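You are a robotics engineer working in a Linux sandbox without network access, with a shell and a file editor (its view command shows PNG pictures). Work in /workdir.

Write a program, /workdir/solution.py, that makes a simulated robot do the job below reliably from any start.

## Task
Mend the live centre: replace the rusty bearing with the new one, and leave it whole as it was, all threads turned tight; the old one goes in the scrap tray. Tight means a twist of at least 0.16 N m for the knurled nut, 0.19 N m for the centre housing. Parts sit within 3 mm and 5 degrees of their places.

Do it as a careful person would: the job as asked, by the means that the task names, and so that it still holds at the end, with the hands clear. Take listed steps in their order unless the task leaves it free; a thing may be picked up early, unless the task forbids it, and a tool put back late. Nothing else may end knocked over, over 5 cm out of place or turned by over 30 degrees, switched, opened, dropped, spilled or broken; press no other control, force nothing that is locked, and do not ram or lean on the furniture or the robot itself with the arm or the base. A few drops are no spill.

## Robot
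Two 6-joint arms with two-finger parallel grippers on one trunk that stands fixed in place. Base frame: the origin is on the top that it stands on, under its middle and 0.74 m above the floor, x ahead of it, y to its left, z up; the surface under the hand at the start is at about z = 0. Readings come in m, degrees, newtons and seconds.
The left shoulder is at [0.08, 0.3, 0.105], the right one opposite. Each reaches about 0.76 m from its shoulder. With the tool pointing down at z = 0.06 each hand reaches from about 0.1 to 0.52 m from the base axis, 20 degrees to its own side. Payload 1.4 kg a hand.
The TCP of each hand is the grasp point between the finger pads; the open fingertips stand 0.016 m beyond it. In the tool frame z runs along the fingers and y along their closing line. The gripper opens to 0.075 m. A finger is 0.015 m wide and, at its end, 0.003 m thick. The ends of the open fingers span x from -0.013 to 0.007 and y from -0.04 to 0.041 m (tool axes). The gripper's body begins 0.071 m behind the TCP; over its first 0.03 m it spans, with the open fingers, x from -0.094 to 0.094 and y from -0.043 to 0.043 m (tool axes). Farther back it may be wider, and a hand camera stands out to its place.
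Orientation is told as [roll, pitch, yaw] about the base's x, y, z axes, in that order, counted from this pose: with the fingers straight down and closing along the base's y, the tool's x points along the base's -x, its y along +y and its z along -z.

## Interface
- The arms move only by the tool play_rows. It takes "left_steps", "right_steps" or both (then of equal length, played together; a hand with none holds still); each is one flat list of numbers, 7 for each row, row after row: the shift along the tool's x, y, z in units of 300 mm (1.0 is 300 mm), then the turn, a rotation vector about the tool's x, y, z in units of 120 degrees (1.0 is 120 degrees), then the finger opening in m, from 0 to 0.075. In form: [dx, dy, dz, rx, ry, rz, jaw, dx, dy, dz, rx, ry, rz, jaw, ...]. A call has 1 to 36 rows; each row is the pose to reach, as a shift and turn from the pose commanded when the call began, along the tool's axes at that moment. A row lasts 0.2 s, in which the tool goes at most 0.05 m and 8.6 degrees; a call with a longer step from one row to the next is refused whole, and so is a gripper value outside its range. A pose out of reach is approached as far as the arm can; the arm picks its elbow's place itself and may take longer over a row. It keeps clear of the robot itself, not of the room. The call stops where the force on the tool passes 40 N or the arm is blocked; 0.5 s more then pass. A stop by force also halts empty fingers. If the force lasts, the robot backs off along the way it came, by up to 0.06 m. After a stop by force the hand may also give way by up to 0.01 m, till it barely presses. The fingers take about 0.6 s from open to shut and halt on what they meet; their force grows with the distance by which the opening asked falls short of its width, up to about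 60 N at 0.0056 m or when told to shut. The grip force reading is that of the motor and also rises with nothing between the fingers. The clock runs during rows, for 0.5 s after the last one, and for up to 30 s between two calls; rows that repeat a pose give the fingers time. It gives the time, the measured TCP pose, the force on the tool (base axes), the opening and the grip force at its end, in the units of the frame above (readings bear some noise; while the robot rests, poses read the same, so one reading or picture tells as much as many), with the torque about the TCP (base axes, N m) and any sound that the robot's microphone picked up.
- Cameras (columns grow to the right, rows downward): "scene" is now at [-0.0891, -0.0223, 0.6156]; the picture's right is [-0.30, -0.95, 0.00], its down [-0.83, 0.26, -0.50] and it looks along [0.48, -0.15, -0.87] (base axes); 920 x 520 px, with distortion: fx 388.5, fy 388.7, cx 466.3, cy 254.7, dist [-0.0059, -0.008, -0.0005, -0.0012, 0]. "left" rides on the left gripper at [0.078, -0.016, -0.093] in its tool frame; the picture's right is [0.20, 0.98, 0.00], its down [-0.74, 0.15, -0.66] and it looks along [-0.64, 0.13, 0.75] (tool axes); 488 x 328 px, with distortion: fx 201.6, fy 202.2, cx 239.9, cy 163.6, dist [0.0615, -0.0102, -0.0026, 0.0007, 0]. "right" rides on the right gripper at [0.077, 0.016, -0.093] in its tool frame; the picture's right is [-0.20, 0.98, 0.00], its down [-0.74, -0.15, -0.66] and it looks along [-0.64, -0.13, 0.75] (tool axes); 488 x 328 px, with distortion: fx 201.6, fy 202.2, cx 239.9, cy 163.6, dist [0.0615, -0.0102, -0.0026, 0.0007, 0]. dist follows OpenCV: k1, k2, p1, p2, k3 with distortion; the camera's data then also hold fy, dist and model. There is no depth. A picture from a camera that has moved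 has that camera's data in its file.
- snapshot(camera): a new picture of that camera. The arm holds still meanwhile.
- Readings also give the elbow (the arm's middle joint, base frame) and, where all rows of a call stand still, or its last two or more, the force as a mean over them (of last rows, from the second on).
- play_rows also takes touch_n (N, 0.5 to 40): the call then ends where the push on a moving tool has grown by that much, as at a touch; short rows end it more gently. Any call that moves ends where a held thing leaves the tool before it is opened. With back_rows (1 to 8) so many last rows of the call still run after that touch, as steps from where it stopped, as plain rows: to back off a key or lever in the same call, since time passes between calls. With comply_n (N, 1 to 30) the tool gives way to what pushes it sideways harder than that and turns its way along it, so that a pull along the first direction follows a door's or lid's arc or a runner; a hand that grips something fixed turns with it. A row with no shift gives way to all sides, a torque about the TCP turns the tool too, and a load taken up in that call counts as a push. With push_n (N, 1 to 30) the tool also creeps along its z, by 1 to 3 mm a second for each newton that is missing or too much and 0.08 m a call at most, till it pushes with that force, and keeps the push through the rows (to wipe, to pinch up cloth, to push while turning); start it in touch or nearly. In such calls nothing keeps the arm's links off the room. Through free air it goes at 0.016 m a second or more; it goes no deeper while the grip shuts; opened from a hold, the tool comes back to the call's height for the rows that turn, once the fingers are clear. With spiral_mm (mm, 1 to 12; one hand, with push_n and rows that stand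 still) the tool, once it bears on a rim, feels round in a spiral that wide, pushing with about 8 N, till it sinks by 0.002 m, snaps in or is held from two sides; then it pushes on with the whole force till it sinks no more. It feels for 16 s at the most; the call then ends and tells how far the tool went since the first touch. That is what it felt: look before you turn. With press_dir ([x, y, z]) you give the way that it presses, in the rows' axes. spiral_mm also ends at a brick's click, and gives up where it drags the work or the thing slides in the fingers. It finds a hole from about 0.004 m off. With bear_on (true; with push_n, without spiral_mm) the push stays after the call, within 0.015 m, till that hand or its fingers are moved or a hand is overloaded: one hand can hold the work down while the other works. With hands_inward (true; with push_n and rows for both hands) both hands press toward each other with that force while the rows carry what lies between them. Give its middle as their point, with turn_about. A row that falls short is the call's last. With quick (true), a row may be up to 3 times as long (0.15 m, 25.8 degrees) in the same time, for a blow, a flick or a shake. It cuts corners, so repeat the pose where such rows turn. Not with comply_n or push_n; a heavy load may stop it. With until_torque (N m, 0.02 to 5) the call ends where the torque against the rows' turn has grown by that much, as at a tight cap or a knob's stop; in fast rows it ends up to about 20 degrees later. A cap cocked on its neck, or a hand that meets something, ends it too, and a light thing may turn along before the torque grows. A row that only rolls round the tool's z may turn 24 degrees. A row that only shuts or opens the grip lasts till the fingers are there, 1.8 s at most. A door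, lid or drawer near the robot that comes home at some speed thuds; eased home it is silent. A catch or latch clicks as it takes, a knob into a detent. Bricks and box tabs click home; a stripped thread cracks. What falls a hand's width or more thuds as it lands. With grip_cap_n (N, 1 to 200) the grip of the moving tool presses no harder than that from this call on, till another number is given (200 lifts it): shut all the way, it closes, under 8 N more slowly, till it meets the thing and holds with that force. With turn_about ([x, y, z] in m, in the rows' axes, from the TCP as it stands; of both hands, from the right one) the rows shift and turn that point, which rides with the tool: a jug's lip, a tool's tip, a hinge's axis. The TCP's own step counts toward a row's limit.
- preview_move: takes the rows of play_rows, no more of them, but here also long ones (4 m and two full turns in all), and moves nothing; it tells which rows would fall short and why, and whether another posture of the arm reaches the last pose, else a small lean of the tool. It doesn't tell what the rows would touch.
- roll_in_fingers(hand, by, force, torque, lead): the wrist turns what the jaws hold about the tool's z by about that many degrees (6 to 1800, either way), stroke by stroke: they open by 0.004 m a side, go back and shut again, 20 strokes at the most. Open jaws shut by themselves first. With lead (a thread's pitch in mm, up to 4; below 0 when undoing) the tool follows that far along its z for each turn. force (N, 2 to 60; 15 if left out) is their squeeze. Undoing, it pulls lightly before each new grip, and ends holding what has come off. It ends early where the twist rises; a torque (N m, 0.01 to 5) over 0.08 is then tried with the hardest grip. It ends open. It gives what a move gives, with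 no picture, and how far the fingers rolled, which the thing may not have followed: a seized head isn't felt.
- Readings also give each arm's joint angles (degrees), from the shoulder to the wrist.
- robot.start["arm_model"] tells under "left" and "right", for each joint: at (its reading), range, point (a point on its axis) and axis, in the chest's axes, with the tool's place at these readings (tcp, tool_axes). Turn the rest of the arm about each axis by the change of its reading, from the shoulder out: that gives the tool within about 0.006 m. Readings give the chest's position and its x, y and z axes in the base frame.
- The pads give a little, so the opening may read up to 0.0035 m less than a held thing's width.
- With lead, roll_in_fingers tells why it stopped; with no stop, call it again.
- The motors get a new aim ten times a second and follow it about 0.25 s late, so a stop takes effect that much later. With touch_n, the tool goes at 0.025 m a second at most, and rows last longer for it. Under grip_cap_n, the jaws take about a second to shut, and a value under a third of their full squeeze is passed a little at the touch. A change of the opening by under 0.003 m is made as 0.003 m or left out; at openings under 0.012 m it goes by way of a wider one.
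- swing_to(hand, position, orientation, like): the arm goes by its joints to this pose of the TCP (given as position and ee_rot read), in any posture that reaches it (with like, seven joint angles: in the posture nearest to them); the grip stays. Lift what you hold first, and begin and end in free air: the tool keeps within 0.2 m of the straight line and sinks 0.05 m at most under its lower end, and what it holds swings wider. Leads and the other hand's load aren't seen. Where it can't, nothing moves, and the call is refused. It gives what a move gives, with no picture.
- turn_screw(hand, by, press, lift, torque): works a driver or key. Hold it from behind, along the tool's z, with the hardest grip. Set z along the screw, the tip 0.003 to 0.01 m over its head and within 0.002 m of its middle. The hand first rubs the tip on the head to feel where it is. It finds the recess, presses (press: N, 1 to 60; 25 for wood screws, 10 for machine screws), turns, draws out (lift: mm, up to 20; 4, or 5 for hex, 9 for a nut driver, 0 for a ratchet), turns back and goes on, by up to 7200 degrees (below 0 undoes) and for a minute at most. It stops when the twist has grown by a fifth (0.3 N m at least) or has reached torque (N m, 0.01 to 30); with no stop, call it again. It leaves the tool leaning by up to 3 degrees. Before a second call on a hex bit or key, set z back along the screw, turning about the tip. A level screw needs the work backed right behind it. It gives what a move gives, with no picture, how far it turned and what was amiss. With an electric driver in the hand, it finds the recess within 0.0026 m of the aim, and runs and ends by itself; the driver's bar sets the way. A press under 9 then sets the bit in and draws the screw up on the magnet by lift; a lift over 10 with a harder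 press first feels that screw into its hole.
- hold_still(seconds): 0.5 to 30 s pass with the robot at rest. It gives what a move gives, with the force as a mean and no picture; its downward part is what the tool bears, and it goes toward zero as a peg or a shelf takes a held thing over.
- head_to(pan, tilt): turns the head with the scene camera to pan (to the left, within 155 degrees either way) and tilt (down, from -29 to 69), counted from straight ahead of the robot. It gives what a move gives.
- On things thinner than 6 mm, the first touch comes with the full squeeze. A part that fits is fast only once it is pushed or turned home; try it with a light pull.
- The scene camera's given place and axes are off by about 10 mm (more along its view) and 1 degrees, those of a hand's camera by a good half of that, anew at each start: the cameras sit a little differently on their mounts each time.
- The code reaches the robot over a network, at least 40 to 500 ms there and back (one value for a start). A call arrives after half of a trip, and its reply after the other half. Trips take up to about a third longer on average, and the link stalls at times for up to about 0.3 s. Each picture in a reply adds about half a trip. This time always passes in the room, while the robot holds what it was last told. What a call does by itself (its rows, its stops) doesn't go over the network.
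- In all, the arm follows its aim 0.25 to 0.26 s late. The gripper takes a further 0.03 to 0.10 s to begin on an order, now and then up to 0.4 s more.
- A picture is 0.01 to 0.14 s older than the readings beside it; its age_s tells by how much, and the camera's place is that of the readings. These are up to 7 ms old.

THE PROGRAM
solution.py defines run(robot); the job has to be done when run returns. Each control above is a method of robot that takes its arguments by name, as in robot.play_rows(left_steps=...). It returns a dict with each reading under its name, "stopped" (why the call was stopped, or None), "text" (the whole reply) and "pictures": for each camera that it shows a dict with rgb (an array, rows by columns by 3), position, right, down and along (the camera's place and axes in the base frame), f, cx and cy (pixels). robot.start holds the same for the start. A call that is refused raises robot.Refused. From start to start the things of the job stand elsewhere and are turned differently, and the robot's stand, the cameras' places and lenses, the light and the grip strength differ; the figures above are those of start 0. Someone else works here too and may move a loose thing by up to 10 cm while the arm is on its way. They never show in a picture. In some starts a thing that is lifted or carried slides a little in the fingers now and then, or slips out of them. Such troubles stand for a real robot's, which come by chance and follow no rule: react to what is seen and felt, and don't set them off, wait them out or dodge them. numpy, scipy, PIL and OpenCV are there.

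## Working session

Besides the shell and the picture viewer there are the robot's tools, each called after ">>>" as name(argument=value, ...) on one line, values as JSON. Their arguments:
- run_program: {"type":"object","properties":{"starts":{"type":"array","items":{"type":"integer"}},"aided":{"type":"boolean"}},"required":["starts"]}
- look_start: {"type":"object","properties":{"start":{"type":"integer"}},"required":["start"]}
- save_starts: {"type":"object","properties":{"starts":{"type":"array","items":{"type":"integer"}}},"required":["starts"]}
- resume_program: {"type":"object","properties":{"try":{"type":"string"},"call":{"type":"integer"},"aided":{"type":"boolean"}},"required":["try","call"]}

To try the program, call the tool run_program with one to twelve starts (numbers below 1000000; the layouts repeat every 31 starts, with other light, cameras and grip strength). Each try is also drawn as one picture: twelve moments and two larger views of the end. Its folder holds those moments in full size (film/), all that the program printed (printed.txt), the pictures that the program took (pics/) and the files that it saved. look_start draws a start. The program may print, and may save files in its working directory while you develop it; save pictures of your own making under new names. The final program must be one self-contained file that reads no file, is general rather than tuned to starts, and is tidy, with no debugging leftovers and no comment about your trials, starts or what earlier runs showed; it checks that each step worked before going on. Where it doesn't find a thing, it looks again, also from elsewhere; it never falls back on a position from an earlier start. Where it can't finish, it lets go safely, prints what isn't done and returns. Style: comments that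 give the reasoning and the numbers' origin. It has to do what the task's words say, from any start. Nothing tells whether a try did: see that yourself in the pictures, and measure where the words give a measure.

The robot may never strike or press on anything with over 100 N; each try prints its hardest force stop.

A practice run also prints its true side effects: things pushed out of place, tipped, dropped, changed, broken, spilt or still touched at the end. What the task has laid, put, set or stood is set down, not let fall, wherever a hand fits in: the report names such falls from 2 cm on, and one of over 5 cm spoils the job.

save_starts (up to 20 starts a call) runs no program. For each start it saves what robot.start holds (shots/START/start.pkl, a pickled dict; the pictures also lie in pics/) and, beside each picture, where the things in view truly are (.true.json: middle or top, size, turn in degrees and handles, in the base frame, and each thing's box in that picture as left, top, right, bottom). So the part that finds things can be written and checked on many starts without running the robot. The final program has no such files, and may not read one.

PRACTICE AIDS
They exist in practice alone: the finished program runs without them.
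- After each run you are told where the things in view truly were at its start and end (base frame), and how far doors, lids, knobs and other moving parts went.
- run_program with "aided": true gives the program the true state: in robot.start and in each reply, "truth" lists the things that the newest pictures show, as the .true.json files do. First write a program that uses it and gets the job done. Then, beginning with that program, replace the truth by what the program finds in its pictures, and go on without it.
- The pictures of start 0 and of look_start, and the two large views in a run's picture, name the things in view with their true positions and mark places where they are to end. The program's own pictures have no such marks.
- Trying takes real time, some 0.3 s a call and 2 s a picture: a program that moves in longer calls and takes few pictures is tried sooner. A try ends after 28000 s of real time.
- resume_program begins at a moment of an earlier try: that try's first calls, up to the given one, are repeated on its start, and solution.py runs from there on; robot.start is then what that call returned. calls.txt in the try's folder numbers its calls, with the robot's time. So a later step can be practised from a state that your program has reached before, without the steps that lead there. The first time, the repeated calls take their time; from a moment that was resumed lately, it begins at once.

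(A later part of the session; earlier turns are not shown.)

```bash
cd /workdir/runs; for d in 02[5-9]_* 03[01]_*; do n=$(grep -c "left the tool" $d/out.txt 2>/dev/null); if [ "${n:-0}" != 0 ]; then echo "== $d"; grep -n -B3 -A3 "left the tool" $d/out.txt | grep -E "left the tool| T |===" | cut -c1-150; fi; done 2>/dev/null | head -120; ls | wc -l; for d in 02[5-9]_* 03[01]_*; do echo -n "$d:$(grep -c 'is mended' $d/out.txt) "; done
```

```text
== 026_start1
328-        T red bearing [0.19, 0.19, 0.11] tilt 0 z [0.105, 0.114]
329:    #133 t=284.2 play_ l n=4 p=[186.3, 183.4, 158.0] e=[-2.5, -2.4, -9.9] F=[-2.2, -0.3, -1.5] Tz=0.0 o=0.0023 g=0.1 ['stopped in row 4 (left hand
330-        T red bearing [0.19, 0.19, 0.102] tilt 0 z [0.097, 0.106]
332-=== red bearing: park
== 026_start14
222:    #104 t=226.4 play_ l n=3 p=[189.4, 79.1, 107.2] e=[0.2, -1.4, -61.6] F=[0.5, 1.2, 1.6] Tz=0.0 o=0.023 g=19.2 ['stopped in row 2 (left hand): t
224-        T black distance ring [0.19, 0.09, 0.099] tilt 0 z [0.095, 0.103]
== 026_start15
306-        T rusty bearing [0.14, -0.11, 0.065] tilt 0 z [0.059, 0.07]
307:    #138 t=306.3 play_ r n=7 p=[134.8, -109.3, 139.1] e=[1.9, 0.4, 63.8] F=[0.1, -1.9, -1.9] Tz=0.04 o=0.0164 g=0.0 ['stopped in row 5 (right hand
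308-        T rusty bearing [0.14, -0.11, 0.058] tilt 0 z [0.052, 0.063]
310-=== rusty bearing: scrap
== 026_start25
745:    #317 t=599.2 play_ r n=24 p=[175.2, -126.5, 138.1] e=[3.0, 4.6, 58.8] F=[-0.2, 1.1, 0.9] Tz=-0.01 o=0.0 g=40.4 ['stopped in row 17 (right hand
748-=== knurled nut: mount
752:    #320 t=607.6 play_ r n=23 p=[168.7, -121.0, 138.8] e=[3.3, 5.9, 35.4] F=[0.6, 0.6, 0.5] Tz=-0.01 o=0.0 g=39.9 ['stopped in row 17 (right hand)
755-=== knurled nut: mount
759:    #323 t=616.1 play_ r n=24 p=[167.2, -118.4, 139.5] e=[2.9, 6.4, 27.9] F=[0.8, 0.8, 0.0] Tz=0.0 o=0.0 g=40.0 ['stopped in row 18 (right hand): 
762-=== knurled nut: mount
766:    #326 t=624.9 play_ r n=25 p=[167.6, -118.0, 140.3] e=[3.0, 6.2, 25.4] F=[-0.1, -0.2, 0.2] Tz=0.02 o=0.0 g=40.0 ['stopped in row 19 (right hand
769-=== knurled nut: mount
773:    #329 t=633.4 play_ r n=25 p=[168.4, -119.4, 139.9] e=[2.9, 6.0, 29.8] F=[0.0, -1.3, -0.2] Tz=-0.02 o=0.0 g=40.2 ['stopped in row 19 (right han
776-=== knurled nut: mount
780:    #332 t=642.6 play_ r n=25 p=[166.3, -100.0, 143.2] e=[1.9, 8.4, -20.6] F=[-0.2, 0.6, -1.0] Tz=0.0 o=0.0 g=40.2 ['stopped in row 22 (right hand
783-=== knurled nut: mount
787:    #335 t=651.3 play_ r n=27 p=[167.6, -118.5, 140.1] e=[3.0, 6.2, 27.7] F=[-0.1, 0.8, 0.5] Tz=0.02 o=0.0 g=39.5 ['stopped in row 21 (right hand)
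790-=== knurled nut: mount
794:    #338 t=659.9 play_ r n=25 p=[168.1, -119.9, 139.5] e=[2.9, 6.4, 29.9] F=[-0.5, 0.2, 1.7] Tz=-0.01 o=0.0 g=40.4 ['stopped in row 19 (right hand
797-=== knurled nut: mount
801:    #341 t=668.0 play_ r n=25 p=[176.5, -127.1, 137.5] e=[3.0, 4.6, 60.7] F=[0.8, 0.3, 0.9] Tz=0.01 o=0.0 g=39.8 ['stopped in row 18 (right hand):
== 026_start9
878:    #378 t=780.2 play_ r n=15 p=[204.8, -40.2, 133.7] e=[0.8, -6.6, 36.7] F=[0.9, 0.5, -0.6] Tz=-0.02 o=0.0 g=38.9 ['stopped in row 15 (right hand
881-=== knurled nut: mount
885:    #381 t=790.4 play_ r n=25 p=[167.1, -55.1, 141.7] e=[1.6, 3.0, -3.2] F=[0.1, -0.1, 1.3] Tz=-0.02 o=0.0 g=39.2 ['stopped in row 21 (right hand)
888-=== knurled nut: mount
899:    #387 t=811.4 play_ r n=29 p=[169.1, -65.8, 139.2] e=[0.1, 3.3, 24.7] F=[0.6, 0.4, 2.5] Tz=-0.04 o=0.0 g=38.6 ['stopped in row 24 (right hand):
902-=== knurled nut: mount
906:    #390 t=820.9 play_ r n=25 p=[184.5, -73.3, 140.6] e=[-0.6, 3.1, 79.8] F=[0.3, -0.4, -0.7] Tz=0.03 o=0.0 g=39.5 ['stopped in row 17 (right hand
909-=== knurled nut: mount
913:    #393 t=830.0 play_ r n=23 p=[170.2, -42.7, 142.9] e=[2.7, 4.7, -35.5] F=[-1.3, -0.5, 1.2] Tz=-0.01 o=0.0 g=39.7 ['stopped in row 21 (right han
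916-=== knurled nut: mount
927:    #399 t=851.9 play_ r n=28 p=[169.6, -43.3, 142.6] e=[2.3, 4.7, -35.3] F=[-0.3, -1.1, 1.6] Tz=0.02 o=0.0006 g=0.1 ['stopped in row 26 (right ha
930-=== knurled nut: mount
934:    #402 t=862.6 play_ r n=28 p=[168.7, -44.1, 142.6] e=[2.6, 4.4, -30.5] F=[0.0, 0.3, 0.6] Tz=0.03 o=0.0 g=17.4 ['stopped in row 25 (right hand):
== 029_start22
1692-        T knurled nut [0.185, 0.194, 0.146] tilt 5 z [0.139, 0.153]
1694:    #626 t=1131.5 play_ l n=7 p=[201.8, 75.6, 78.7] e=[-2.6, 0.3, -51.6] F=[-0.4, 0.3, 0.5] Tz=-0.01 o=0.0051 g=0.2 ['heard: thud', 'stopped in r
1695-        T knurled nut [0.204, 0.083, 0.006] tilt 0 z [0.0, 0.012]
1697-=== knurled nut: mount
2943:    #1038 t=1830.2 play_ l n=3 p=[201.8, 79.7, 47.9] e=[-2.2, 0.7, -52.1] F=[-0.5, 0.4, -1.8] Tz=-0.03 o=0.0088 g=0.1 ['stopped in row 3 (left ha
2945-=== knurled nut: mount
== 029_start9
426-        T knurled nut [0.19, -0.06, 0.13] tilt 0 z [0.124, 0.136]
429:    #190 t=401.1 play_ r n=12 p=[193.2, -31.4, 140.1] e=[-3.0, -6.3, 85.3] F=[-1.0, -2.2, -1.8] Tz=0.02 o=0.0 g=39.6 ['stopped in row 8 (right han
430:  stroke turned 6.66 by 146 stopped in row 8 (right hand): the held thing left the tool; the commanded pose is now the measured one
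== 030_start62
686-        T red bearing [0.237, 0.013, 0.028] tilt 1 z [0.023, 0.032]
687-=== red bearing: mount
689:    #315 t=514.4 play_ r n=8 p=[188.8, -103.7, 180.8] e=[0.9, -2.7, 49.5] F=[1.6, 0.9, 1.9] Tz=0.04 o=0.0 g=15.2 ['heard: thud', 'stopped in row 6
690-        T red bearing [0.215, 0.007, 0.005] tilt 0 z [0.0, 0.009]
692-=== red bearing: mount
== 030_start65
402-        T rusty bearing [0.252, -0.061, 0.035] tilt 1 z [0.029, 0.041]
403-=== rusty bearing: scrap
405:    #192 t=349.3 play_ r n=6 p=[199.3, -245.0, 126.7] e=[-1.4, 2.5, -16.1] F=[2.3, 0.5, 1.3] Tz=0.0 o=0.0045 g=0.2 ['stopped in row 6 (right hand)
406-        T rusty bearing [0.172, -0.296, 0.022] tilt 118 z [-0.003, 0.046]
407-        T scrap tray [0.2, -0.242, 0.013] tilt 0 z [0.0, 0.025]
== 030_start68
83:    #39 t=79.9 play_ r n=13 p=[189.9, -1.3, 222.4] e=[-2.0, -45.9, 103.2] F=[-0.1, 0.6, -0.8] Tz=0.01 o=0.0 g=39.8 ['stopped in row 9 (right hand):
85-=== centre housing: park
== 030_start70
851-        T centre housing [0.243, 0.418, 0.121] tilt 1 z [0.043, 0.2]
852-=== centre housing: mount
854:    #387 t=730.9 play_ l n=11 p=[256.9, 375.3, 262.1] e=[-0.6, -47.0, 28.3] F=[-0.3, -0.1, -1.7] Tz=0.05 o=0.0 g=38.5 ['stopped in row 4 (left han
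855-        T centre housing [0.245, 0.416, 0.079] tilt 2 z [0.0, 0.157]
857-=== centre housing: mount
== 030_start77
350-        T brass sleeve [0.14, -0.11, 0.077] tilt 0 z [0.07, 0.084]
351:    #168 t=300.4 play_ r n=6 p=[135.0, -112.8, 153.4] e=[1.9, 1.0, 63.9] F=[-1.5, -2.0, -1.6] Tz=0.01 o=0.0 g=45.9 ['stopped in row 5 (right hand)
352-        T brass sleeve [0.14, -0.11, 0.07] tilt 0 z [0.063, 0.077]
354-=== brass spacer: park
588-        T thrust race [0.179, 0.076, 0.029] tilt 1 z [0.023, 0.036]
589-=== thrust race: mount
591:    #277 t=460.1 play_ r n=8 p=[158.1, -17.8, 177.8] e=[1.6, -4.8, 71.1] F=[0.1, -0.1, -0.6] Tz=-0.02 o=0.0 g=45.7 ['heard: thud', 'stopped in row
592-        T thrust race [0.285, 0.072, 0.006] tilt 180 z [0.0, 0.012]
594-=== thrust race: mount
720:    #332 t=534.8 play_ r n=3 p=[251.8, -79.3, 47.7] e=[0.3, -1.0, 125.4] F=[-0.1, 0.9, -1.0] Tz=-0.03 o=0.014 g=0.1 ['stopped in row 3 (right hand
721-        T red bearing [0.26, -0.072, 0.005] tilt 0 z [0.0, 0.009]
723-=== red bearing: mount
941:    #438 t=716.4 play_ r n=6 p=[331.5, -532.5, 196.9] e=[0.9, -44.2, -34.4] F=[-0.6, 0.1, -2.2] Tz=0.04 o=0.0 g=45.0 ['stopped in row 6 (right han
942-        T centre housing [0.319, -0.526, 0.078] tilt 0 z [0.0, 0.156]
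944-=== centre housing: mount
== 031_start46
374:    #170 t=362.6 play_ r n=3 p=[134.3, -109.6, 80.3] e=[1.5, -0.1, 63.2] F=[0.0, 0.4, 1.2] Tz=0.0 o=0.0248 g=35.0 ['stopped in row 2 (right hand):
377-        T brass sleeve [0.14, -0.11, 0.078] tilt 0 z [0.071, 0.085]
== 031_start72
713-=== new bearing: mount
716:    #329 t=499.4 play_ r n=3 p=[372.3, -384.2, 76.5] e=[-3.0, 6.4, -18.7] F=[1.7, -1.0, -1.5] Tz=-0.05 o=0.0103 g=0.2 ['stopped in row 3 (right ha
717-        T new bearing [0.371, -0.429, 0.006] tilt 0 z [0.0, 0.011]
719-=== new bearing: mount
113
025_start1:0 025_start22:0 026_start1:0 026_start14:1 026_start15:0 026_start25:0 026_start4:0 026_start9:0 027_start4:0 028_start14:0 028_start9:0 029_start12:0 029_start14:0 029_start22:0 029_start25:0 029_start5:0 029_start9:0 030_start62:1 030_start63:1 030_start64:1 030_start65:0 030_start67:1 030_start68:0 030_start69:0 030_start70:1 030_start72:1 030_start73:1 030_start75:1 030_start77:1 031_start35:1 031_start37:0 031_start40:1 031_start42:1 031_start46:1 031_start50:1 031_start55:1 031_start59:1 031_start61:1 031_start69:0 031_start72:0 031_start75:1 
```

```bash
cd /workdir/runs; cat /tmp/w/sh.py; grep -n "row 8 steps" -B6 031_start50/out.txt | head -30 | cut -c1-260; grep -n "no way there" -B12 -A8 031_start61/out.txt | head -60 | cut -c1-260
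```

```text
import re,sys,glob,numpy as np
np.set_printoptions(precision=1,suppress=True,linewidth=200,floatmode='fixed')
def nums(s): return np.array([float(x) for x in re.findall(r'-?\d+\.?\d*(?:e-?\d+)?',s)])
for d in sys.argv[1:]:
    L=open(d+'/out.txt').read().split('\n')
    fx=[l for l in L[:30] if l.startswith('  fixture [') and 'shift' not in l][-1]
    fx=nums(fx.split('] [')[1])[:2]
    tr=nums([l for l in L if 'T knurled nut' in l or 'T centre housing' in l][0].split('[')[1])[:2]
    print(d,'fixture est-true',(fx-tr)*1000)
    G={}
    for i,l in enumerate(L):
        m=re.match(r'  gauged (.*?) \[(.*?)\]',l)
        if m: G[m[1]]=nums(m[2]),(nums(L[i-1].split('[')[1].split(']')[0])-np.r_[(fx-tr)*1000,0] if 'est-true' in L[i-1] else None)
    H={}; name=None; miss={}
    for i,l in enumerate(L):
        m=re.match(r'=== (.*?): mount',l)
        if m: name=m[1]
        if l.startswith('  held est-true') and name and 'grasp' in L[i-1]:
            H.setdefault(name,[]).append(nums(l.split('[')[1].split(']')[0])-np.r_[(fx-tr)*1000,0])
        if 'did not go on' in l: miss[name]=miss.get(name,0)+1
    for k in dict.fromkeys([*G,*H]): print(f'    {k:15s} gauge',*G.get(k,('-','-')),' hover',np.median(H[k],0) if k in H else '-','miss',miss.get(k,0))
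1732-        T knurled nut [0.21, -0.151, 0.141] tilt 7 z [0.133, 0.149]
1733-  pull: rose 9.2
1734-PRINT The knurled nut did not go on; trying again.
1735-    #655 t=1124.8 play_ r n=6 p=[202.0, -157.9, 148.3] e=[-0.2, 26.5, 137.8] F=[0.9, 3.1, 0.4] Tz=0.01 o=0.0284 g=30.7 
1736-        T knurled nut [0.206, -0.158, 0.14] tilt 25 z [0.126, 0.154]
1737-  stance yaw_rel -90 tilt -29 room 89
1738:   REFUSED play_rows row 8 steps farther than a row can; nothing moved
1739:PRINT Knurled nut: row 8 steps farther than a row can; nothing moved; trying again.
--
1744-  grasp [-1.73 -0.04 16.77] level at -29.2
1745-  held est-true mm [2.29 0.45 1.82] tilt est 1.4 true 25
1746-    #657 t=1127.0 head_ r n=0 p=[202.9, -157.4, 148.8] e=[-0.2, 26.8, 138.4] F=[0.6, 2.6, 1.5] Tz=-0.05 o=0.0284 g=30.7 
1747-    #658 snapshot scene
1748-  feet [1.00: o1.00 c0.93 t1.00] [0.0032, -0.0051, -0.0039, 0.0046, 0.0102, 0.0074]
1749-  stance yaw_rel -90 tilt -29 room 89
1750:   REFUSED play_rows row 8 steps farther than a row can; nothing moved
1751:PRINT Knurled nut: row 8 steps farther than a row can; nothing moved; trying again.
--
1756-  grasp [-1.73 -0.04 16.77] level at -29.2
1757-  held est-true mm [2.28 0.43 1.71] tilt est 1.4 true 25
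1758-    #660 t=1129.9 head_ r n=0 p=[202.8, -157.5, 148.7] e=[-0.1, 26.8, 138.5] F=[1.7, 1.0, 0.4] Tz=-0.03 o=0.0284 g=30.5 
1759-    #661 snapshot scene
1760-  feet [1.00: o1.00 c0.93 t1.00] [0.0035, -0.0053, -0.0038, 0.0043, 0.0099, 0.0076]
1761-  stance yaw_rel -90 tilt -29 room 89
1762:   REFUSED play_rows row 8 steps farther than a row can; nothing moved
1763:PRINT Knurled nut: row 8 steps farther than a row can; nothing moved; trying again.
--
1768-  grasp [-1.73 -0.04 16.77] level at -29.2
1769-  held est-true mm [2.16 0.29 1.61] tilt est 1.4 true 25
1770-    #663 t=1132.9 head_ r n=0 p=[202.8, -157.6, 148.6] e=[-0.1, 26.8, 138.5] F=[0.1, 2.2, 0.3] Tz=-0.07 o=0.0284 g=30.8 
937-    #404 t=668.3 play_ r n=3 p=[156.4, -102.3, 159.9] e=[-0.3, 3.0, 70.7] F=[-0.5, 0.3, -1.6] Tz=-0.06 o=0.0502 g=0.0 
938-PRINT The knurled nut is tight.
939-    #405 t=669.4 head_ r n=0 p=[156.3, -102.7, 160.2] e=[-0.3, 3.1, 70.7] F=[-1.1, -0.5, -1.2] Tz=-0.06 o=0.0502 g=0.0 
940-    #406 snapshot scene
941-  feet [0.98: o0.98 c0.86 t1.00] [0.0042, 0.0012, 0.0082, -0.0021, 0.0072, -0.012]
942-  watch [0.48: o0.67 c0.32 t0.46] [-0.0878, -0.0914, 0.001, -0.0]
943-  spy centre housing [0.38: o0.38 c0.40 t0.83] [0.2676, -0.1869, 0.0, -0.0] tint [-0.85 -0.23 -0.06]
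944-=== centre housing: mount
945-  stance yaw_rel -70 tilt 35 room 26
946-    #407 t=673.9 play_ r n=15 p=[-58.3, -106.3, 196.9] e=[1.9, -16.4, 56.5] F=[-0.9, 1.1, 0.4] Tz=-0.02 o=0.0603 g=0.1 ["right hand out of reach, approached as far as the arm can: row 14 (row 14: the arm would meet the robot's body; short by 0.005 m and 1.
947-    #408 snapshot right
948-  loose centre housing [0.82: o0.82 c0.73 t0.82] [-0.0851, -0.0878, 0.0008, -0.0] off [ 1.95  2.5  -2.93] tint [-0.85 -0.01 -0.  ]
949:   REFUSED swing_to it found no way there; nothing moved
950:PRINT Centre housing: it found no way there; nothing moved; trying again.
951-=== centre housing: mount
952-    #409 t=675.2 play_ r n=2 p=[-50.6, -107.3, 196.7] e=[-0.4, -18.9, 57.5] F=[1.0, 1.1, 1.0] Tz=0.03 o=0.0603 g=0.0 
953-    #410 t=676.4 head_ r n=0 p=[-50.3, -107.3, 196.6] e=[-0.5, -19.0, 57.6] F=[0.5, 0.2, 1.2] Tz=0.06 o=0.0603 g=0.0 
954-    #411 snapshot scene
955-  feet [0.97: o0.97 c0.88 t1.00] [0.0046, 0.0007, 0.0066, -0.0024, 0.0074, -0.0118]
956-  stance yaw_rel -65 tilt 35 room 24
957-    #412 t=677.5 play_ r n=3 p=[-50.4, -107.6, 195.8] e=[-0.9, -18.8, 57.7] F=[1.2, 0.4, -0.4] Tz=0.07 o=0.0603 g=0.0 ["right hand out of reach, approached as far as the arm can: row 1 (row 1: the arm would meet the robot's body; short by 0.011 m and 3.0 d
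958-    #413 snapshot right
959-  loose centre housing [0.79: o0.79 c0.71 t0.83] [-0.0868, -0.0892, 0.0013, 0.0] off [-1.72 -1.4   0.42] tint [-0.85 -0.01 -0.01]
960:   REFUSED swing_to it found no way there; nothing moved
961:PRINT Centre housing: it found no way there; nothing moved; trying again.
962-=== centre housing: mount
963-    #414 t=678.9 play_ r n=2 p=[-49.0, -108.5, 192.6] e=[-1.9, -20.5, 57.8] F=[-0.2, 2.4, 2.1] Tz=0.06 o=0.0603 g=0.0 
964-    #415 t=680.0 head_ r n=0 p=[-48.7, -108.4, 192.4] e=[-2.0, -20.6, 57.7] F=[0.1, 2.9, 2.3] Tz=0.04 o=0.0603 g=0.0 
965-    #416 snapshot scene
966-  feet [0.97: o0.97 c0.87 t1.00] [0.0047, 0.0008, 0.0067, -0.0023, 0.0074, -0.0117]
967-  stance yaw_rel -70 tilt 35 room 25
968-    #417 t=681.1 play_ r n=3 p=[-48.5, -108.3, 192.1] e=[-2.1, -20.6, 57.7] F=[-0.2, -0.2, 1.1] Tz=0.05 o=0.0603 g=0.0 ["right hand out of reach, approached as far as the arm can: row 1 (row 1: the arm would meet the robot's body; short by 0.008 m and 3.0 
969-    #418 snapshot right
```

```bash
cd /workdir/runs; python3 /tmp/w/sh.py 030_start* 2>&1 | cut -c1-120 | grep -vE "gauge - -  hover - " ; python3 /tmp/w/sh.py 031_start* | cut -c1-140
```

```text
030_start62 fixture est-true [0.8 0.0]
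    new bearing     gauge - -  hover [ 1.0 -0.7  0.1] miss 0
    brass spacer    gauge - -  hover [ 1.2 -0.1 -0.5] miss 0
    thrust race     gauge - -  hover [ 1.0 -0.4 -0.1] miss 0
    distance ring   gauge - -  hover [ 1.2  0.3 -0.1] miss 0
    red bearing     gauge - -  hover [ 0.4 -0.2  0.3] miss 0
    green seal      gauge - -  hover [ 0.7 -0.8 -0.2] miss 0
    knurled nut     gauge - -  hover [ 1.5  0.1 -1.1] miss 0
    centre housing  gauge - -  hover [-2.2 -0.6  1.3] miss 0
030_start63 fixture est-true [0.5 0.2]
    new bearing     gauge - -  hover [ 0.9  0.1 -0.0] miss 0
    brass spacer    gauge - -  hover [ 1.0 -0.2 -0.0] miss 0
    thrust race     gauge - -  hover [ 1.2  0.0 -0.1] miss 0
    distance ring   gauge - -  hover [ 1.0 -0.3 -0.2] miss 0
    red bearing     gauge - -  hover [1.1 0.2 0.5] miss 0
    green seal      gauge - -  hover [ 1.3 -0.2 -0.0] miss 0
    knurled nut     gauge - -  hover [ 1.9 -0.4 -0.6] miss 0
    centre housing  gauge - -  hover [0.9 1.5 3.4] miss 0
030_start64 fixture est-true [0.8 0.3]
    new bearing     gauge - -  hover [ 0.1 -0.9  0.2] miss 0
    brass spacer    gauge - -  hover [ 0.3 -0.7 -0.5] miss 0
    thrust race     gauge - -  hover [ 0.2 -0.4 -0.2] miss 0
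    distance ring   gauge - -  hover [1.3 0.8 0.1] miss 0
    red bearing     gauge - -  hover [ 0.4 -0.8  0.5] miss 0
    green seal      gauge - -  hover [ 0.5 -0.5  0.2] miss 0
    knurled nut     gauge - -  hover [ 0.6  0.0 -1.0] miss 0
    centre housing  gauge - -  hover [-0.9 -0.4  2.7] miss 0
030_start65 fixture est-true [1.0 0.2]
030_start67 fixture est-true [0.4 0.0]
    new bearing     gauge - -  hover [ 1.8 -0.1 -0.3] miss 0
    brass spacer    gauge - -  hover [ 1.7  0.5 -1.0] miss 0
    thrust race     gauge - -  hover [ 2.1  0.1 -1.0] miss 0
    distance ring   gauge - -  hover [ 2.4  0.6 -1.9] miss 0
    red bearing     gauge - -  hover [1.6 0.1 0.2] miss 0
    green seal      gauge - -  hover [ 2.1  0.1 -0.3] miss 0
    knurled nut     gauge - -  hover [ 2.1 -0.0 -0.7] miss 1
    centre housing  gauge - -  hover [1.8 0.1 2.3] miss 0
030_start68 fixture est-true [0.9 0.4]
030_start69 fixture est-true [0.7 0.3]
    new bearing     gauge - -  hover [1.2 0.7 0.3] miss 1
    brass spacer    gauge - -  hover [ 2.8  1.3 -1.3] miss 2
    thrust race     gauge - -  hover [ 2.0  1.6 -1.1] miss 2
    distance ring   gauge - -  hover [ 3.2  1.9 -1.9] miss 5
    red bearing     gauge - -  hover [1.3 0.8 0.3] miss 0
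    green seal      gauge - -  hover [ 2.8  1.4 -0.9] miss 5
    knurled nut     gauge - -  hover [ 3.5  2.1 -2.0] miss 16
030_start70 fixture est-true [0.5 0.0]
    new bearing     gauge - -  hover [-0.2  0.9 -0.0] miss 0
    brass spacer    gauge - -  hover [ 1.2  0.3 -0.1] miss 0
    thrust race     gauge - -  hover [ 0.7 -0.4 -0.5] miss 0
    distance ring   gauge - -  hover [ 0.8  0.1 -0.8] miss 0
    red bearing     gauge - -  hover [ 0.3 -0.1 -0.6] miss 0
    green seal      gauge - -  hover [ 0.8  0.1 -0.0] miss 0
    knurled nut     gauge - -  hover [ 1.4 -0.4 -1.2] miss 1
    centre housing  gauge - -  hover [1.9 0.1 2.1] miss 0
030_start72 fixture est-true [0.2 0.0]
    new bearing     gauge - -  hover [-0.1 -1.6  0.2] miss 0
    brass spacer    gauge - -  hover [-0.4 -1.5  1.2] miss 0
    thrust race     gauge - -  hover [-0.4 -0.4  0.2] miss 0
    distance ring   gauge - -  hover [ 0.2 -0.5  0.1] miss 0
    red bearing     gauge - -  hover [ 0.1 -1.2 -0.1] miss 0
    green seal      gauge - -  hover [-0.3 -0.9  0.6] miss 1
    knurled nut     gauge - -  hover [ 0.4 -0.3 -0.1] miss 0
    centre housing  gauge - -  hover [-3.5  0.0 -1.8] miss 11
030_start73 fixture est-true [0.3 0.0]
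    new bearing     gauge - -  hover [ 0.8 -1.0  0.9] miss 0
    brass spacer    gauge - -  hover [ 1.7  0.0 -0.2] miss 0
    thrust race     gauge - -  hover [ 1.5 -0.5  0.0] miss 0
    distance ring   gauge - -  hover [ 2.3  1.2 -1.1] miss 0
    red bearing     gauge - -  hover [ 1.1 -0.0  0.3] miss 0
    green seal      gauge - -  hover [ 1.6  0.5 -0.8] miss 0
    knurled nut     gauge - -  hover [ 2.0  1.4 -1.6] miss 0
    centre housing  gauge - -  hover [-1.0 -0.2  2.6] miss 0
030_start75 fixture est-true [ 0.8 -0.3]
    new bearing     gauge - -  hover [ 0.4 -0.2 -0.3] miss 0
    brass spacer    gauge - -  hover [ 0.2  0.1 -0.1] miss 0
    thrust race     gauge - -  hover [ 0.5 -0.2  0.4] miss 1
    distance ring   gauge - -  hover [ 0.4 -0.5  0.7] miss 0
    red bearing     gauge - -  hover [-0.1 -0.7 -0.0] miss 0
    green seal      gauge - -  hover [ 0.1 -0.8  0.4] miss 0
    knurled nut     gauge - -  hover [ 1.0  0.1 -0.0] miss 6
    centre housing  gauge - -  hover [ 3.8 -5.8  2.2] miss 1
030_start77 fixture est-true [ 0.1 -0.2]
    new bearing     gauge - -  hover [1.9 0.0 1.3] miss 0
    brass spacer    gauge - -  hover [ 0.6 -0.1  0.4] miss 0
    thrust race     gauge - -  hover [ 0.5  0.2 -0.4] miss 0
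    distance ring   gauge - -  hover [ 1.4  0.5 -1.0] miss 0
    red bearing     gauge - -  hover [ 0.4 -0.2  0.4] miss 0
    green seal      gauge - -  hover [ 0.5  0.5 -0.9] miss 0
    knurled nut     gauge - -  hover [ 1.6  1.7 -1.5] miss 0
    centre housing  gauge - -  hover [ 0.5 -0.2  3.0] miss 0
031_start35 fixture est-true [0.8 0.0]
    knurled nut     gauge [2.1 2.1 0.0] [ 0.4  0.4 -0.9]  hover [ 2.2  1.4 -2.1] miss 0
    red bearing     gauge [ 0.8 -0.1  0.2] [ 0.8 -0.1 -0.0]  hover [0.8 0.6 0.9] miss 0
    distance ring   gauge [0.5 0.0 0.8] [0.5 0.0 1.4]  hover [ 1.6  0.2 -0.3] miss 0
    brass spacer    gauge [ 0.7  0.2 -0.5] [ 0.7  0.2 -0.3]  hover [ 1.4  0.5 -1.1] miss 0
    rusty bearing   gauge [ 1.2  0.4 -0.7] [ 1.3  0.5 -0.7]  hover - miss 0
    new bearing     gauge - -  hover [0.9 0.7 0.0] miss 0
    thrust race     gauge - -  hover [ 1.2  0.6 -0.3] miss 0
    green seal      gauge - -  hover [ 0.9  0.8 -0.2] miss 0
    centre housing  gauge - -  hover [0.5 0.1 0.8] miss 0
031_start37 fixture est-true [0.5 0.3]
    knurled nut     gauge [ 1.2  0.7 -0.2] [ 1.4  0.8 -0.6]  hover - miss 0
    red bearing     gauge [0.4 0.3 0.5] [ 0.4  0.4 -0.1]  hover - miss 0
    distance ring   gauge [-0.5  0.0  3.7] [-0.5 -1.0  2.8]  hover - miss 0
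    brass spacer    gauge [1.0 0.7 0.5] [ 1.2 -0.2  0.0]  hover - miss 0
    rusty bearing   gauge [ 1.0  0.8 -0.1] [ 0.1 -0.1  0.1]  hover - miss 0
031_start40 fixture est-true [1.0 0.2]
    knurled nut     gauge [ 1.8  0.9 -1.9] [ 1.8  0.9 -1.8]  hover [ 1.9  0.8 -1.5] miss 0
    red bearing     gauge [ 0.2 -0.2  0.4] [ 0.2 -0.2 -0.3]  hover [ 0.5 -0.4  1.4] miss 0
    brass spacer    gauge [0.3 0.4 0.3] [ 0.3  0.5 -0.0]  hover [ 1.4 -0.3  0.1] miss 0
    rusty bearing   gauge [ 0.9  0.3 -0.4] [ 1.0  0.4 -1.1]  hover - miss 0
    new bearing     gauge - -  hover [ 0.8 -0.3  0.6] miss 0
    thrust race     gauge - -  hover [ 1.2  1.0 -0.8] miss 0
    distance ring   gauge - -  hover [ 0.8  0.4 -0.8] miss 0
    green seal      gauge - -  hover [ 1.0 -0.1 -0.3] miss 0
    centre housing  gauge - -  hover [ 1.3 -0.3  3.4] miss 0
031_start42 fixture est-true [ 0.4 -0.3]
    knurled nut     gauge [ 0.5 -0.0 -0.9] [ 0.5 -0.0 -0.8]  hover [ 0.1 -0.1  0.1] miss 0
    red bearing     gauge [-0.3 -0.9  0.5] [-0.3 -0.9  0.9]  hover [-0.5 -1.0  1.1] miss 0
    distance ring   gauge [1.1 0.4 0.0] [ 1.5  1.1 -5.0]  hover [ 0.0 -0.6  0.0] miss 0
    brass spacer    gauge [ 0.0 -0.3  0.5] [ 0.1 -0.2  0.4]  hover [ 5.2  0.8 -2.5] miss 0
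    rusty bearing   gauge [ 0.4  0.1 -0.1] [ 0.4  0.1 -0.4]  hover - miss 0
    new bearing     gauge - -  hover [-0.5 -0.4  0.9] miss 0
    thrust race     gauge - -  hover [ 0.1 -0.4  0.1] miss 0
    green seal      gauge - -  hover [-0.3 -0.5  0.6] miss 0
    centre housing  gauge - -  hover [-3.2 -0.5  3.0] miss 0
031_start46 fixture est-true [0.4 0.2]
    knurled nut     gauge [ 0.6 -0.1 -0.4] [ 0.6 -0.2 -0.7]  hover [ 0.2  0.5 -0.5] miss 0
    red bearing     gauge [-0.6 -0.8  0.9] [-0.5 -0.8  0.4]  hover [ 0.1 -0.5  1.3] miss 0
    distance ring   gauge [-0.1 -0.6  0.2] [-0.0 -0.7  0.5]  hover [-0.1 -0.2  0.1] miss 0
    brass spacer    gauge [-0.2 -0.4  0.4] [-0.2 -0.5 -0.1]  hover [ 0.2 -0.6  0.5] miss 0
    rusty bearing   gauge [-0.1 -0.3  0.9] [-0.1 -0.4  0.2]  hover - miss 0
    new bearing     gauge - -  hover [0.4 0.1 1.5] miss 0
    thrust race     gauge - -  hover [-0.1 -0.4  0.7] miss 0
    green seal      gauge - -  hover [ 0.1 -0.0  0.8] miss 0
    centre housing  gauge - -  hover [-0.3  0.6  2.9] miss 0
031_start50 fixture est-true [1.4 0.3]
    knurled nut     gauge [-5.1 -3.2  0.0] [-5.9 -3.9  6.9]  hover [ 2.1  1.0 -0.4] miss 39
    red bearing     gauge [0.8 0.7 0.4] [ 0.8 -0.4  0.2]  hover [ 0.9 -0.2  0.6] miss 0
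    distance ring   gauge [1.7 1.3 0.7] [1.7 0.3 0.8]  hover [2.7 1.1 0.2] miss 0
    brass spacer    gauge [ 1.6  1.6 -0.7] [ 1.5  0.5 -0.5]  hover [ 2.1  0.5 -1.0] miss 0
    rusty bearing   gauge [ 2.6  1.4 -1.4] [ 2.5  0.4 -1.8]  hover - miss 0
    new bearing     gauge - -  hover [1.3 1.0 0.5] miss 0
    thrust race     gauge - -  hover [1.3 1.1 0.1] miss 0
    green seal      gauge - -  hover [ 2.1  1.4 -0.1] miss 0
    centre housing  gauge - -  hover [2.4 1.2 2.7] miss 0
031_start55 fixture est-true [0.6 0.1]
    knurled nut     gauge [ 1.2  0.4 -1.4] [ 1.2  0.4 -1.2]  hover [ 1.0  0.1 -0.8] miss 0
    red bearing     gauge [ 0.3 -0.4  0.3] [ 0.2 -0.4  0.9]  hover [ 0.2 -0.9  0.4] miss 0
    distance ring   gauge [ 0.4  0.8 -1.8] [ 0.4  0.8 -2.2]  hover [0.1 0.2 0.2] miss 0
    brass spacer    gauge [ 0.1 -0.2  1.1] [ 0.2 -0.1  0.8]  hover [ 0.5  0.1 -0.1] miss 0
    rusty bearing   gauge [0.1 0.2 0.1] [ 0.0  0.2 -0.1]  hover - miss 0
    new bearing     gauge - -  hover [1.4 1.1 3.8] miss 0
    thrust race     gauge - -  hover [ 0.4 -0.3 -0.6] miss 0
    green seal      gauge - -  hover [ 0.3 -0.7 -0.5] miss 0
    centre housing  gauge - -  hover [ 1.4 -0.2  3.6] miss 0
031_start59 fixture est-true [0.4 0.2]
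    knurled nut     gauge [ 1.4 -1.2 -1.1] [ 1.3 -1.3 -1.3]  hover [ 1.4 -0.7 -1.0] miss 1
    red bearing     gauge [0.2 0.1 0.7] [0.1 0.1 0.6]  hover [ 0.3 -0.0  0.5] miss 0
    distance ring   gauge [ 0.8 -1.0 -0.8] [ 0.8 -1.1 -1.1]  hover [ 1.2 -1.0 -0.4] miss 0
    brass spacer    gauge [ 1.6 -0.8 -0.6] [ 1.4 -0.7 -1.1]  hover [0.5 0.2 0.4] miss 0
    rusty bearing   gauge [ 0.6 -0.3  0.3] [ 0.5 -0.3  0.1]  hover - miss 0
    new bearing     gauge - -  hover [-0.0 -0.0  0.3] miss 0
    thrust race     gauge - -  hover [-0.6  1.1  2.0] miss 1
    green seal      gauge - -  hover [ 0.5 -0.4  0.5] miss 0
    centre housing  gauge - -  hover [-0.9  0.2  2.8] miss 0
031_start61 fixture est-true [ 0.8 -0.4]
    knurled nut     gauge [ 1.1  0.5 -0.4] [ 1.1  0.7 -0.5]  hover [ 0.8  1.2 -1.0] miss 0
    red bearing     gauge [0.2 0.0 0.3] [0.1 0.0 0.5]  hover [-0.3 -0.5  0.5] miss 0
    distance ring   gauge [ 0.4 -0.2  0.9] [ 0.4 -0.1  0.5]  hover [ 0.5 -0.2  0.5] miss 0
    brass spacer    gauge [0.8 0.5 0.1] [ 0.8 -0.3  0.6]  hover [ 4.2  5.9 -6.7] miss 0
    rusty bearing   gauge [ 0.7  0.8 -0.3] [ 0.7 -0.1  0.3]  hover - miss 0
    new bearing     gauge - -  hover [0.2 0.1 0.2] miss 1
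    thrust race     gauge - -  hover [ 0.6  1.0 -0.6] miss 0
    green seal      gauge - -  hover [ 0.2  0.5 -0.0] miss 0
    centre housing  gauge - -  hover [-1.9 -0.4  2.0] miss 0
031_start69 fixture est-true [0.8 0.3]
    knurled nut     gauge [-5.3 -3.3  0.0] [-6.0 -4.0  7.1]  hover [ 3.5  2.0 -1.8] miss 80
    red bearing     gauge [ 1.7  1.1 -0.0] [1.7 0.2 0.5]  hover [ 2.3  1.3 -0.7] miss 0
    distance ring   gauge [-0.5 -0.1  4.2] [-0.5 -0.1  4.9]  hover [ 3.5  2.3 -1.8] miss 2
    brass spacer    gauge [ 1.7  1.6 -0.5] [ 1.7  0.7 -0.6]  hover [ 2.6  1.4 -1.0] miss 0
    rusty bearing   gauge [ 2.0  1.0 -1.4] [ 2.1  1.0 -1.7]  hover - miss 0
    new bearing     gauge - -  hover [1.3 0.2 0.0] miss 0
    thrust race     gauge - -  hover [ 2.6  1.7 -1.0] miss 0
    green seal      gauge - -  hover [ 3.0  1.8 -1.7] miss 0
031_start72 fixture est-true [0.2 0.0]
    knurled nut     gauge [ 0.2 -0.4 -0.9] [ 0.3 -0.5 -1.0]  hover - miss 0
    red bearing     gauge [-0.7 -0.8  0.4] [-0.7 -0.9  0.3]  hover - miss 0
    distance ring   gauge [-0.4 -0.6  0.7] [-0.4 -0.6  0.6]  hover - miss 0
    brass spacer    gauge [-0.0 -0.6  0.7] [ 0.1 -0.6  0.4]  hover - miss 0
    rusty bearing   gauge [ 0.3 -0.3 -0.1] [ 0.3 -0.4 -0.1]  hover - miss 0
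    new bearing     gauge - -  hover [ 2.7 -0.6  1.8] miss 0
031_start75 fixture est-true [ 0.6 -0.3]
    knurled nut     gauge [ 0.4 -0.2 -0.3] [ 0.5 -0.1 -0.3]  hover [ 1.1  0.2 -0.4] miss 6
    red bearing     gauge [ 0.1 -0.2  0.8] [ 0.1 -0.2  0.5]  hover [0.3 0.0 0.5] miss 0
    distance ring   gauge [ 0.2 -0.9  1.0] [ 0.2 -0.9  1.7]  hover [ 1.3  0.0 -0.1] miss 0
    brass spacer    gauge [ 0.8 -0.4  0.2] [ 0.9 -0.4 -0.0]  hover [ 0.6 -0.2  1.0] miss 1
    rusty bearing   gauge [ 0.4 -0.4  0.3] [ 0.4 -0.4 -0.2]  hover - miss 0
    new bearing     gauge - -  hover [ 0.4 -0.1  0.9] miss 0
    thrust race     gauge - -  hover [ 0.8  0.1 -0.4] miss 0
    green seal      gauge - -  hover [ 0.2 -0.1  0.6] miss 0
    centre housing  gauge - -  hover [ 4.3 -7.6  1.8] miss 0
```

```bash
cd /workdir/runs; awk '/=== knurled nut: mount/{n++} n>=2' 031_start75/out.txt | cut -c1-200 | head -120
```

```text
=== knurled nut: mount
  stance yaw_rel 0 tilt 0 room 37
    #325 t=552.9 play_ r n=7 p=[185.5, -193.7, 162.2] e=[-1.5, -10.3, 36.3] F=[0.9, 1.6, 1.6] Tz=0.04 o=0.0289 g=31.5 
        T knurled nut [0.188, -0.214, 0.148] tilt 4 z [0.141, 0.155]
    #326 t=554.2 play_ r n=3 p=[186.7, -189.1, 156.4] e=[-1.0, -11.2, 36.4] F=[1.6, 0.1, 1.2] Tz=0.03 o=0.0289 g=30.9 
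        T knurled nut [0.19, -0.212, 0.142] tilt 4 z [0.134, 0.149]
    #327 snapshot right
  fixture [1.00: o1.00 c0.99 t0.98]  [ 0.2   0.29  0.42  6.68 -1.63  2.55 29.45 -8.23 -3.24  0.19 -0.43] shift [-0.14 -0.16 -0.32 -0.17 -0.06]
  held knurled nut [0.90: o0.90 c0.94 t0.90] [-0.0003, -0.0003, -0.0006, 0.0, -0.0023, 0.0] tint [-1.26 -0.36 -0.09]
  grasp [-2.54 -0.35 18.67] level at -0.5
  held est-true mm [ 1.72  0.34 -0.97] tilt est 4.7 true 4
  plumb miss [-3.12 -0.71] over 9.3
    #328 t=556.4 play_ r n=5 p=[182.4, -190.1, 156.8] e=[-0.5, -10.4, 36.3] F=[1.1, 1.6, 0.9] Tz=0.04 o=0.0289 g=31.8 
        T knurled nut [0.187, -0.212, 0.142] tilt 4 z [0.135, 0.149]
  plumb miss [ 1.1  -1.16] over 9.9
    #329 t=558.1 play_ r n=5 p=[183.0, -191.6, 156.5] e=[-1.2, -10.3, 36.3] F=[1.4, 0.5, 1.5] Tz=0.05 o=0.0289 g=31.6 
        T knurled nut [0.188, -0.214, 0.142] tilt 4 z [0.135, 0.149]
  plumb miss [0.51 0.38] over 9.7
    #330 t=559.8 play_ r n=5 p=[184.4, -190.5, 156.4] e=[-1.1, -10.7, 36.3] F=[2.0, 1.3, 0.5] Tz=0.01 o=0.0289 g=31.1 
        T knurled nut [0.189, -0.212, 0.142] tilt 4 z [0.134, 0.149]
  plumb miss [-0.9  -0.71] over 9.3
    #331 t=561.5 play_ r n=5 p=[183.0, -191.4, 155.8] e=[-0.7, -10.5, 36.0] F=[1.9, 1.3, 1.7] Tz=-0.02 o=0.0289 g=31.5 
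        T knurled nut [0.187, -0.212, 0.141] tilt 4 z [0.134, 0.148]
  plumb miss [0.7 0.3] over 8.9
    #332 t=563.3 play_ r n=5 p=[182.8, -191.8, 155.8] e=[-1.1, -10.3, 36.2] F=[1.3, 0.7, 1.2] Tz=0.06 o=0.0289 g=31.4 
  plumb miss [0.91 0.81] over 8.9
  held est-true mm [-0.1  -0.05 -0.4 ] tilt est 4.0 true 4
    #333 t=565.0 play_ r n=5 p=[184.8, -191.8, 141.2] e=[-1.8, -3.5, 36.1] F=[0.9, -0.9, 9.3] Tz=0.05 o=0.0289 g=30.7 
        T knurled nut [0.189, -0.214, 0.131] tilt 3 z [0.124, 0.139]
  dipped to [-2.28 -3.83 -2.06]
    #334 t=566.7 play_ r n=5 p=[184.9, -196.8, 143.9] e=[3.9, -3.3, -8.3] F=[1.3, 0.4, 3.6] Tz=0.08 o=0.0289 g=31.4 
        T knurled nut [0.188, -0.212, 0.131] tilt 2 z [0.125, 0.138]
    #335 t=567.8 play_ r n=2 p=[185.8, -194.5, 149.9] e=[2.8, -3.2, -8.2] F=[-1.6, -0.5, -3.4] Tz=0.01 o=0.0289 g=31.4 
        T knurled nut [0.189, -0.211, 0.138] tilt 2 z [0.131, 0.145]
  pull: rose 6.4
PRINT The knurled nut did not go on; trying again.
    #336 t=569.7 play_ r n=6 p=[186.9, -187.8, 158.5] e=[-2.1, -7.7, 46.3] F=[0.6, 0.1, -1.1] Tz=0.0 o=0.0289 g=31.2 
        T knurled nut [0.19, -0.21, 0.145] tilt 1 z [0.139, 0.151]
  stance yaw_rel 0 tilt 0 room 38
    #337 t=571.0 play_ r n=3 p=[186.8, -189.8, 157.4] e=[-1.0, -11.4, 36.5] F=[1.1, 1.2, 2.5] Tz=0.02 o=0.0289 g=31.6 
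        T knurled nut [0.19, -0.21, 0.142] tilt 5 z [0.135, 0.15]
    #338 snapshot right
  fixture [1.00: o1.00 c0.98 t0.98]  [ 0.22  0.28  0.39  6.45 -1.68  2.54 29.49 -8.22 -3.3   0.19 -0.44] shift [ 0.66  0.87 -0.01  0.04  0.26]
  held knurled nut [0.86: o0.86 c0.94 t0.91] [-0.0004, -0.0003, -0.0004, -0.0001, -0.0027, -0.0] tint [-1.25 -0.36 -0.09]
  grasp [-2.4  -0.31 18.43] level at -0.5
  held est-true mm [ 1.39 -0.06  0.14] tilt est 5.0 true 5
  plumb miss [-3.11 -2.65] over 10.5
    #339 t=573.2 play_ r n=5 p=[181.8, -191.7, 156.9] e=[-0.7, -10.3, 36.0] F=[0.3, 1.7, 1.0] Tz=0.0 o=0.0289 g=31.7 
        T knurled nut [0.186, -0.212, 0.143] tilt 4 z [0.136, 0.15]
  plumb miss [ 1.47 -1.12] over 10.4
    #340 t=574.9 play_ r n=5 p=[183.0, -192.5, 157.1] e=[-0.9, -10.3, 35.8] F=[0.5, 1.4, 0.5] Tz=-0.01 o=0.0289 g=31.5 
  plumb miss [ 0.01 -0.23] over 10.5
  held est-true mm [1.33 0.57 0.16] tilt est 4.2 true 4
    #341 t=576.6 play_ r n=5 p=[185.9, -193.2, 140.7] e=[-1.8, -2.2, 36.0] F=[0.3, -1.1, 9.7] Tz=0.04 o=0.0289 g=31.8 
        T knurled nut [0.19, -0.215, 0.132] tilt 4 z [0.124, 0.139]
  dipped to [-1.57 -4.74 -1.8 ]
    #342 t=578.4 play_ r n=5 p=[185.7, -199.3, 143.2] e=[3.9, -2.4, -8.4] F=[1.1, 0.7, 5.1] Tz=0.05 o=0.0289 g=31.9 
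        T knurled nut [0.187, -0.214, 0.131] tilt 3 z [0.125, 0.138]
    #343 t=579.5 play_ r n=2 p=[184.5, -199.2, 149.5] e=[2.8, -2.0, -8.5] F=[-0.9, -1.5, -2.6] Tz=0.05 o=0.0289 g=31.6 
        T knurled nut [0.187, -0.215, 0.138] tilt 3 z [0.131, 0.145]
  pull: rose 6.4
PRINT The knurled nut did not go on; trying again.
    #344 t=581.4 play_ r n=6 p=[186.0, -186.8, 158.4] e=[-1.9, -7.6, 46.2] F=[0.3, -0.9, -1.8] Tz=-0.04 o=0.0289 g=31.3 
        T knurled nut [0.189, -0.209, 0.145] tilt 1 z [0.139, 0.152]
  stance yaw_rel 0 tilt 0 room 38
    #345 t=582.7 play_ r n=3 p=[186.3, -189.8, 156.2] e=[-1.1, -10.9, 36.6] F=[0.0, 1.2, 2.2] Tz=0.04 o=0.0289 g=31.0 
        T knurled nut [0.189, -0.21, 0.141] tilt 5 z [0.134, 0.149]
    #346 snapshot right
  fixture [1.00: o1.00 c0.99 t0.98]  [ 0.22  0.28  0.38  6.43 -1.65  2.53 29.52 -8.23 -3.29  0.19 -0.44] shift [ 0.2  -0.02  0.05  0.01  0.04]
  held knurled nut [0.90: o0.90 c0.94 t0.90] [-0.0005, -0.0003, -0.0003, -0.0001, -0.0043, -0.0] tint [-1.26 -0.36 -0.08]
  grasp [-2.38 -0.32 18.37] level at -0.6
  held est-true mm [1.99 0.07 0.18] tilt est 4.7 true 5
  plumb miss [-0.92 -2.5 ] over 9.5
    #347 t=584.9 play_ r n=5 p=[183.1, -191.7, 156.0] e=[-1.1, -10.1, 36.3] F=[0.3, 1.8, 1.0] Tz=-0.01 o=0.0289 g=31.2 
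        T knurled nut [0.187, -0.212, 0.141] tilt 4 z [0.134, 0.149]
  plumb miss [ 1.69 -0.89] over 9.5
    #348 t=586.6 play_ r n=5 p=[185.2, -191.5, 155.7] e=[-1.5, -10.6, 36.1] F=[0.8, 1.1, 0.3] Tz=0.02 o=0.0289 g=31.4 
        T knurled nut [0.19, -0.212, 0.141] tilt 5 z [0.134, 0.149]
  plumb miss [-0.66 -0.89] over 9.1
    #349 t=588.3 play_ r n=5 p=[184.6, -192.1, 155.7] e=[-1.4, -10.4, 36.0] F=[0.0, 2.3, 0.2] Tz=-0.02 o=0.0289 g=32.0 
  plumb miss [ 0.04 -0.01] over 9.1
  held est-true mm [ 1.12  0.72 -0.19] tilt est 4.5 true 4
    #350 t=590.1 play_ r n=5 p=[186.9, -192.5, 140.9] e=[-2.4, -3.1, 36.2] F=[0.0, -1.0, 10.5] Tz=0.02 o=0.0289 g=31.7 
        T knurled nut [0.191, -0.215, 0.132] tilt 4 z [0.124, 0.139]
  dipped to [ 0.17 -3.96 -2.03]
    #351 t=591.8 play_ r n=5 p=[187.7, -197.9, 143.0] e=[3.8, -3.2, -8.0] F=[0.4, 1.1, 4.6] Tz=0.0 o=0.0289 g=31.7 
        T knurled nut [0.189, -0.213, 0.131] tilt 2 z [0.124, 0.138]
    #352 t=592.9 play_ r n=2 p=[188.0, -196.7, 148.6] e=[2.8, -2.9, -7.9] F=[-1.3, -1.5, -2.9] Tz=0.0 o=0.0289 g=31.5 
        T knurled nut [0.191, -0.212, 0.137] tilt 2 z [0.13, 0.144]
  pull: rose 6.0
PRINT The knurled nut did not go on; trying again.
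    #353 t=595.0 play_ r n=6 p=[187.1, -186.9, 157.6] e=[-1.9, -7.5, 46.5] F=[0.5, -0.2, -1.8] Tz=0.0 o=0.0289 g=31.4 
        T knurled nut [0.19, -0.209, 0.144] tilt 1 z [0.138, 0.151]
  stance yaw_rel 0 tilt 0 room 38
    #354 t=596.4 play_ r n=3 p=[186.0, -190.2, 156.1] e=[-0.8, -10.8, 36.5] F=[0.1, 1.0, 1.4] Tz=0.04 o=0.0289 g=31.2 
        T knurled nut [0.189, -0.21, 0.142] tilt 5 z [0.134, 0.149]
    #355 snapshot right
  fixture [1.00: o1.00 c0.98 t0.98]  [ 0.24  0.28  0.38  6.46 -1.72  2.44 29.54 -8.26 -3.28  0.19 -0.44] shift [-0.22  0.07  0.06  0.12 -0.03]
  held knurled nut [0.90: o0.90 c0.94 t0.89] [-0.0004, -0.0003, -0.0003, -0.0002, -0.0009, -0.0] tint [-1.27 -0.36 -0.09]
  grasp [-2.41 -0.29 18.36] level at -0.4
  held est-true mm [ 1.92 -0.45 -0.7 ] tilt est 4.4 true 5
  plumb miss [-3.09 -0.75] over 9.6
    #356 t=598.5 play_ r n=5 p=[180.8, -190.6, 156.1] e=[0.1, -9.8, 35.9] F=[1.3, 2.2, 0.9] Tz=0.02 o=0.0289 g=31.9 
        T knurled nut [0.185, -0.211, 0.142] tilt 4 z [0.135, 0.149]
  plumb miss [ 2.19 -0.96] over 9.9
    #357 t=600.2 play_ r n=5 p=[182.1, -191.6, 156.1] e=[-0.4, -10.2, 35.9] F=[1.0, 2.9, 1.9] Tz=0.0 o=0.0289 g=31.4 
  plumb miss [0.67 0.14] over 9.8
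    #358 t=601.9 play_ r n=5 p=[183.4, -191.3, 155.9] e=[-0.7, -10.5, 36.0] F=[1.8, 0.6, 0.1] Tz=0.01 o=0.0289 g=31.7 
        T knurled nut [0.188, -0.212, 0.141] tilt 5 z [0.134, 0.149]
  plumb miss [-0.88 -0.25] over 9.4
    #359 t=603.6 play_ r n=5 p=[182.8, -190.7, 155.8] e=[-0.6, -10.5, 35.9] F=[1.7, 0.9, 0.1] Tz=0.0 o=0.0289 g=31.6 
  plumb miss [ 0.14 -0.91] over 9.2
    #360 t=605.3 play_ r n=5 p=[183.1, -192.4, 155.5] e=[-0.9, -10.3, 35.8] F=[0.4, 0.1, 0.0] Tz=0.04 o=0.0289 g=31.3 
  plumb miss [-0.42  1.1 ] over 9.2
  held est-true mm [ 0.4   0.83 -0.11] tilt est 4.1 true 4
    #361 t=607.0 play_ r n=5 p=[185.1, -192.2, 141.0] e=[-1.6, -2.9, 35.9] F=[0.5, -1.4, 9.3] Tz=0.07 o=0.0289 g=31.1 
        T knurled nut [0.189, -0.214, 0.131] tilt 3 z [0.124, 0.139]
  dipped to [-2.09 -3.3  -1.78]
    #362 t=608.8 play_ r n=5 p=[186.3, -196.6, 143.1] e=[4.0, -3.0, -8.3] F=[-0.6, 0.0, 6.5] Tz=0.03 o=0.0289 g=31.4 
        T knurled nut [0.188, -0.211, 0.131] tilt 3 z [0.125, 0.138]
```

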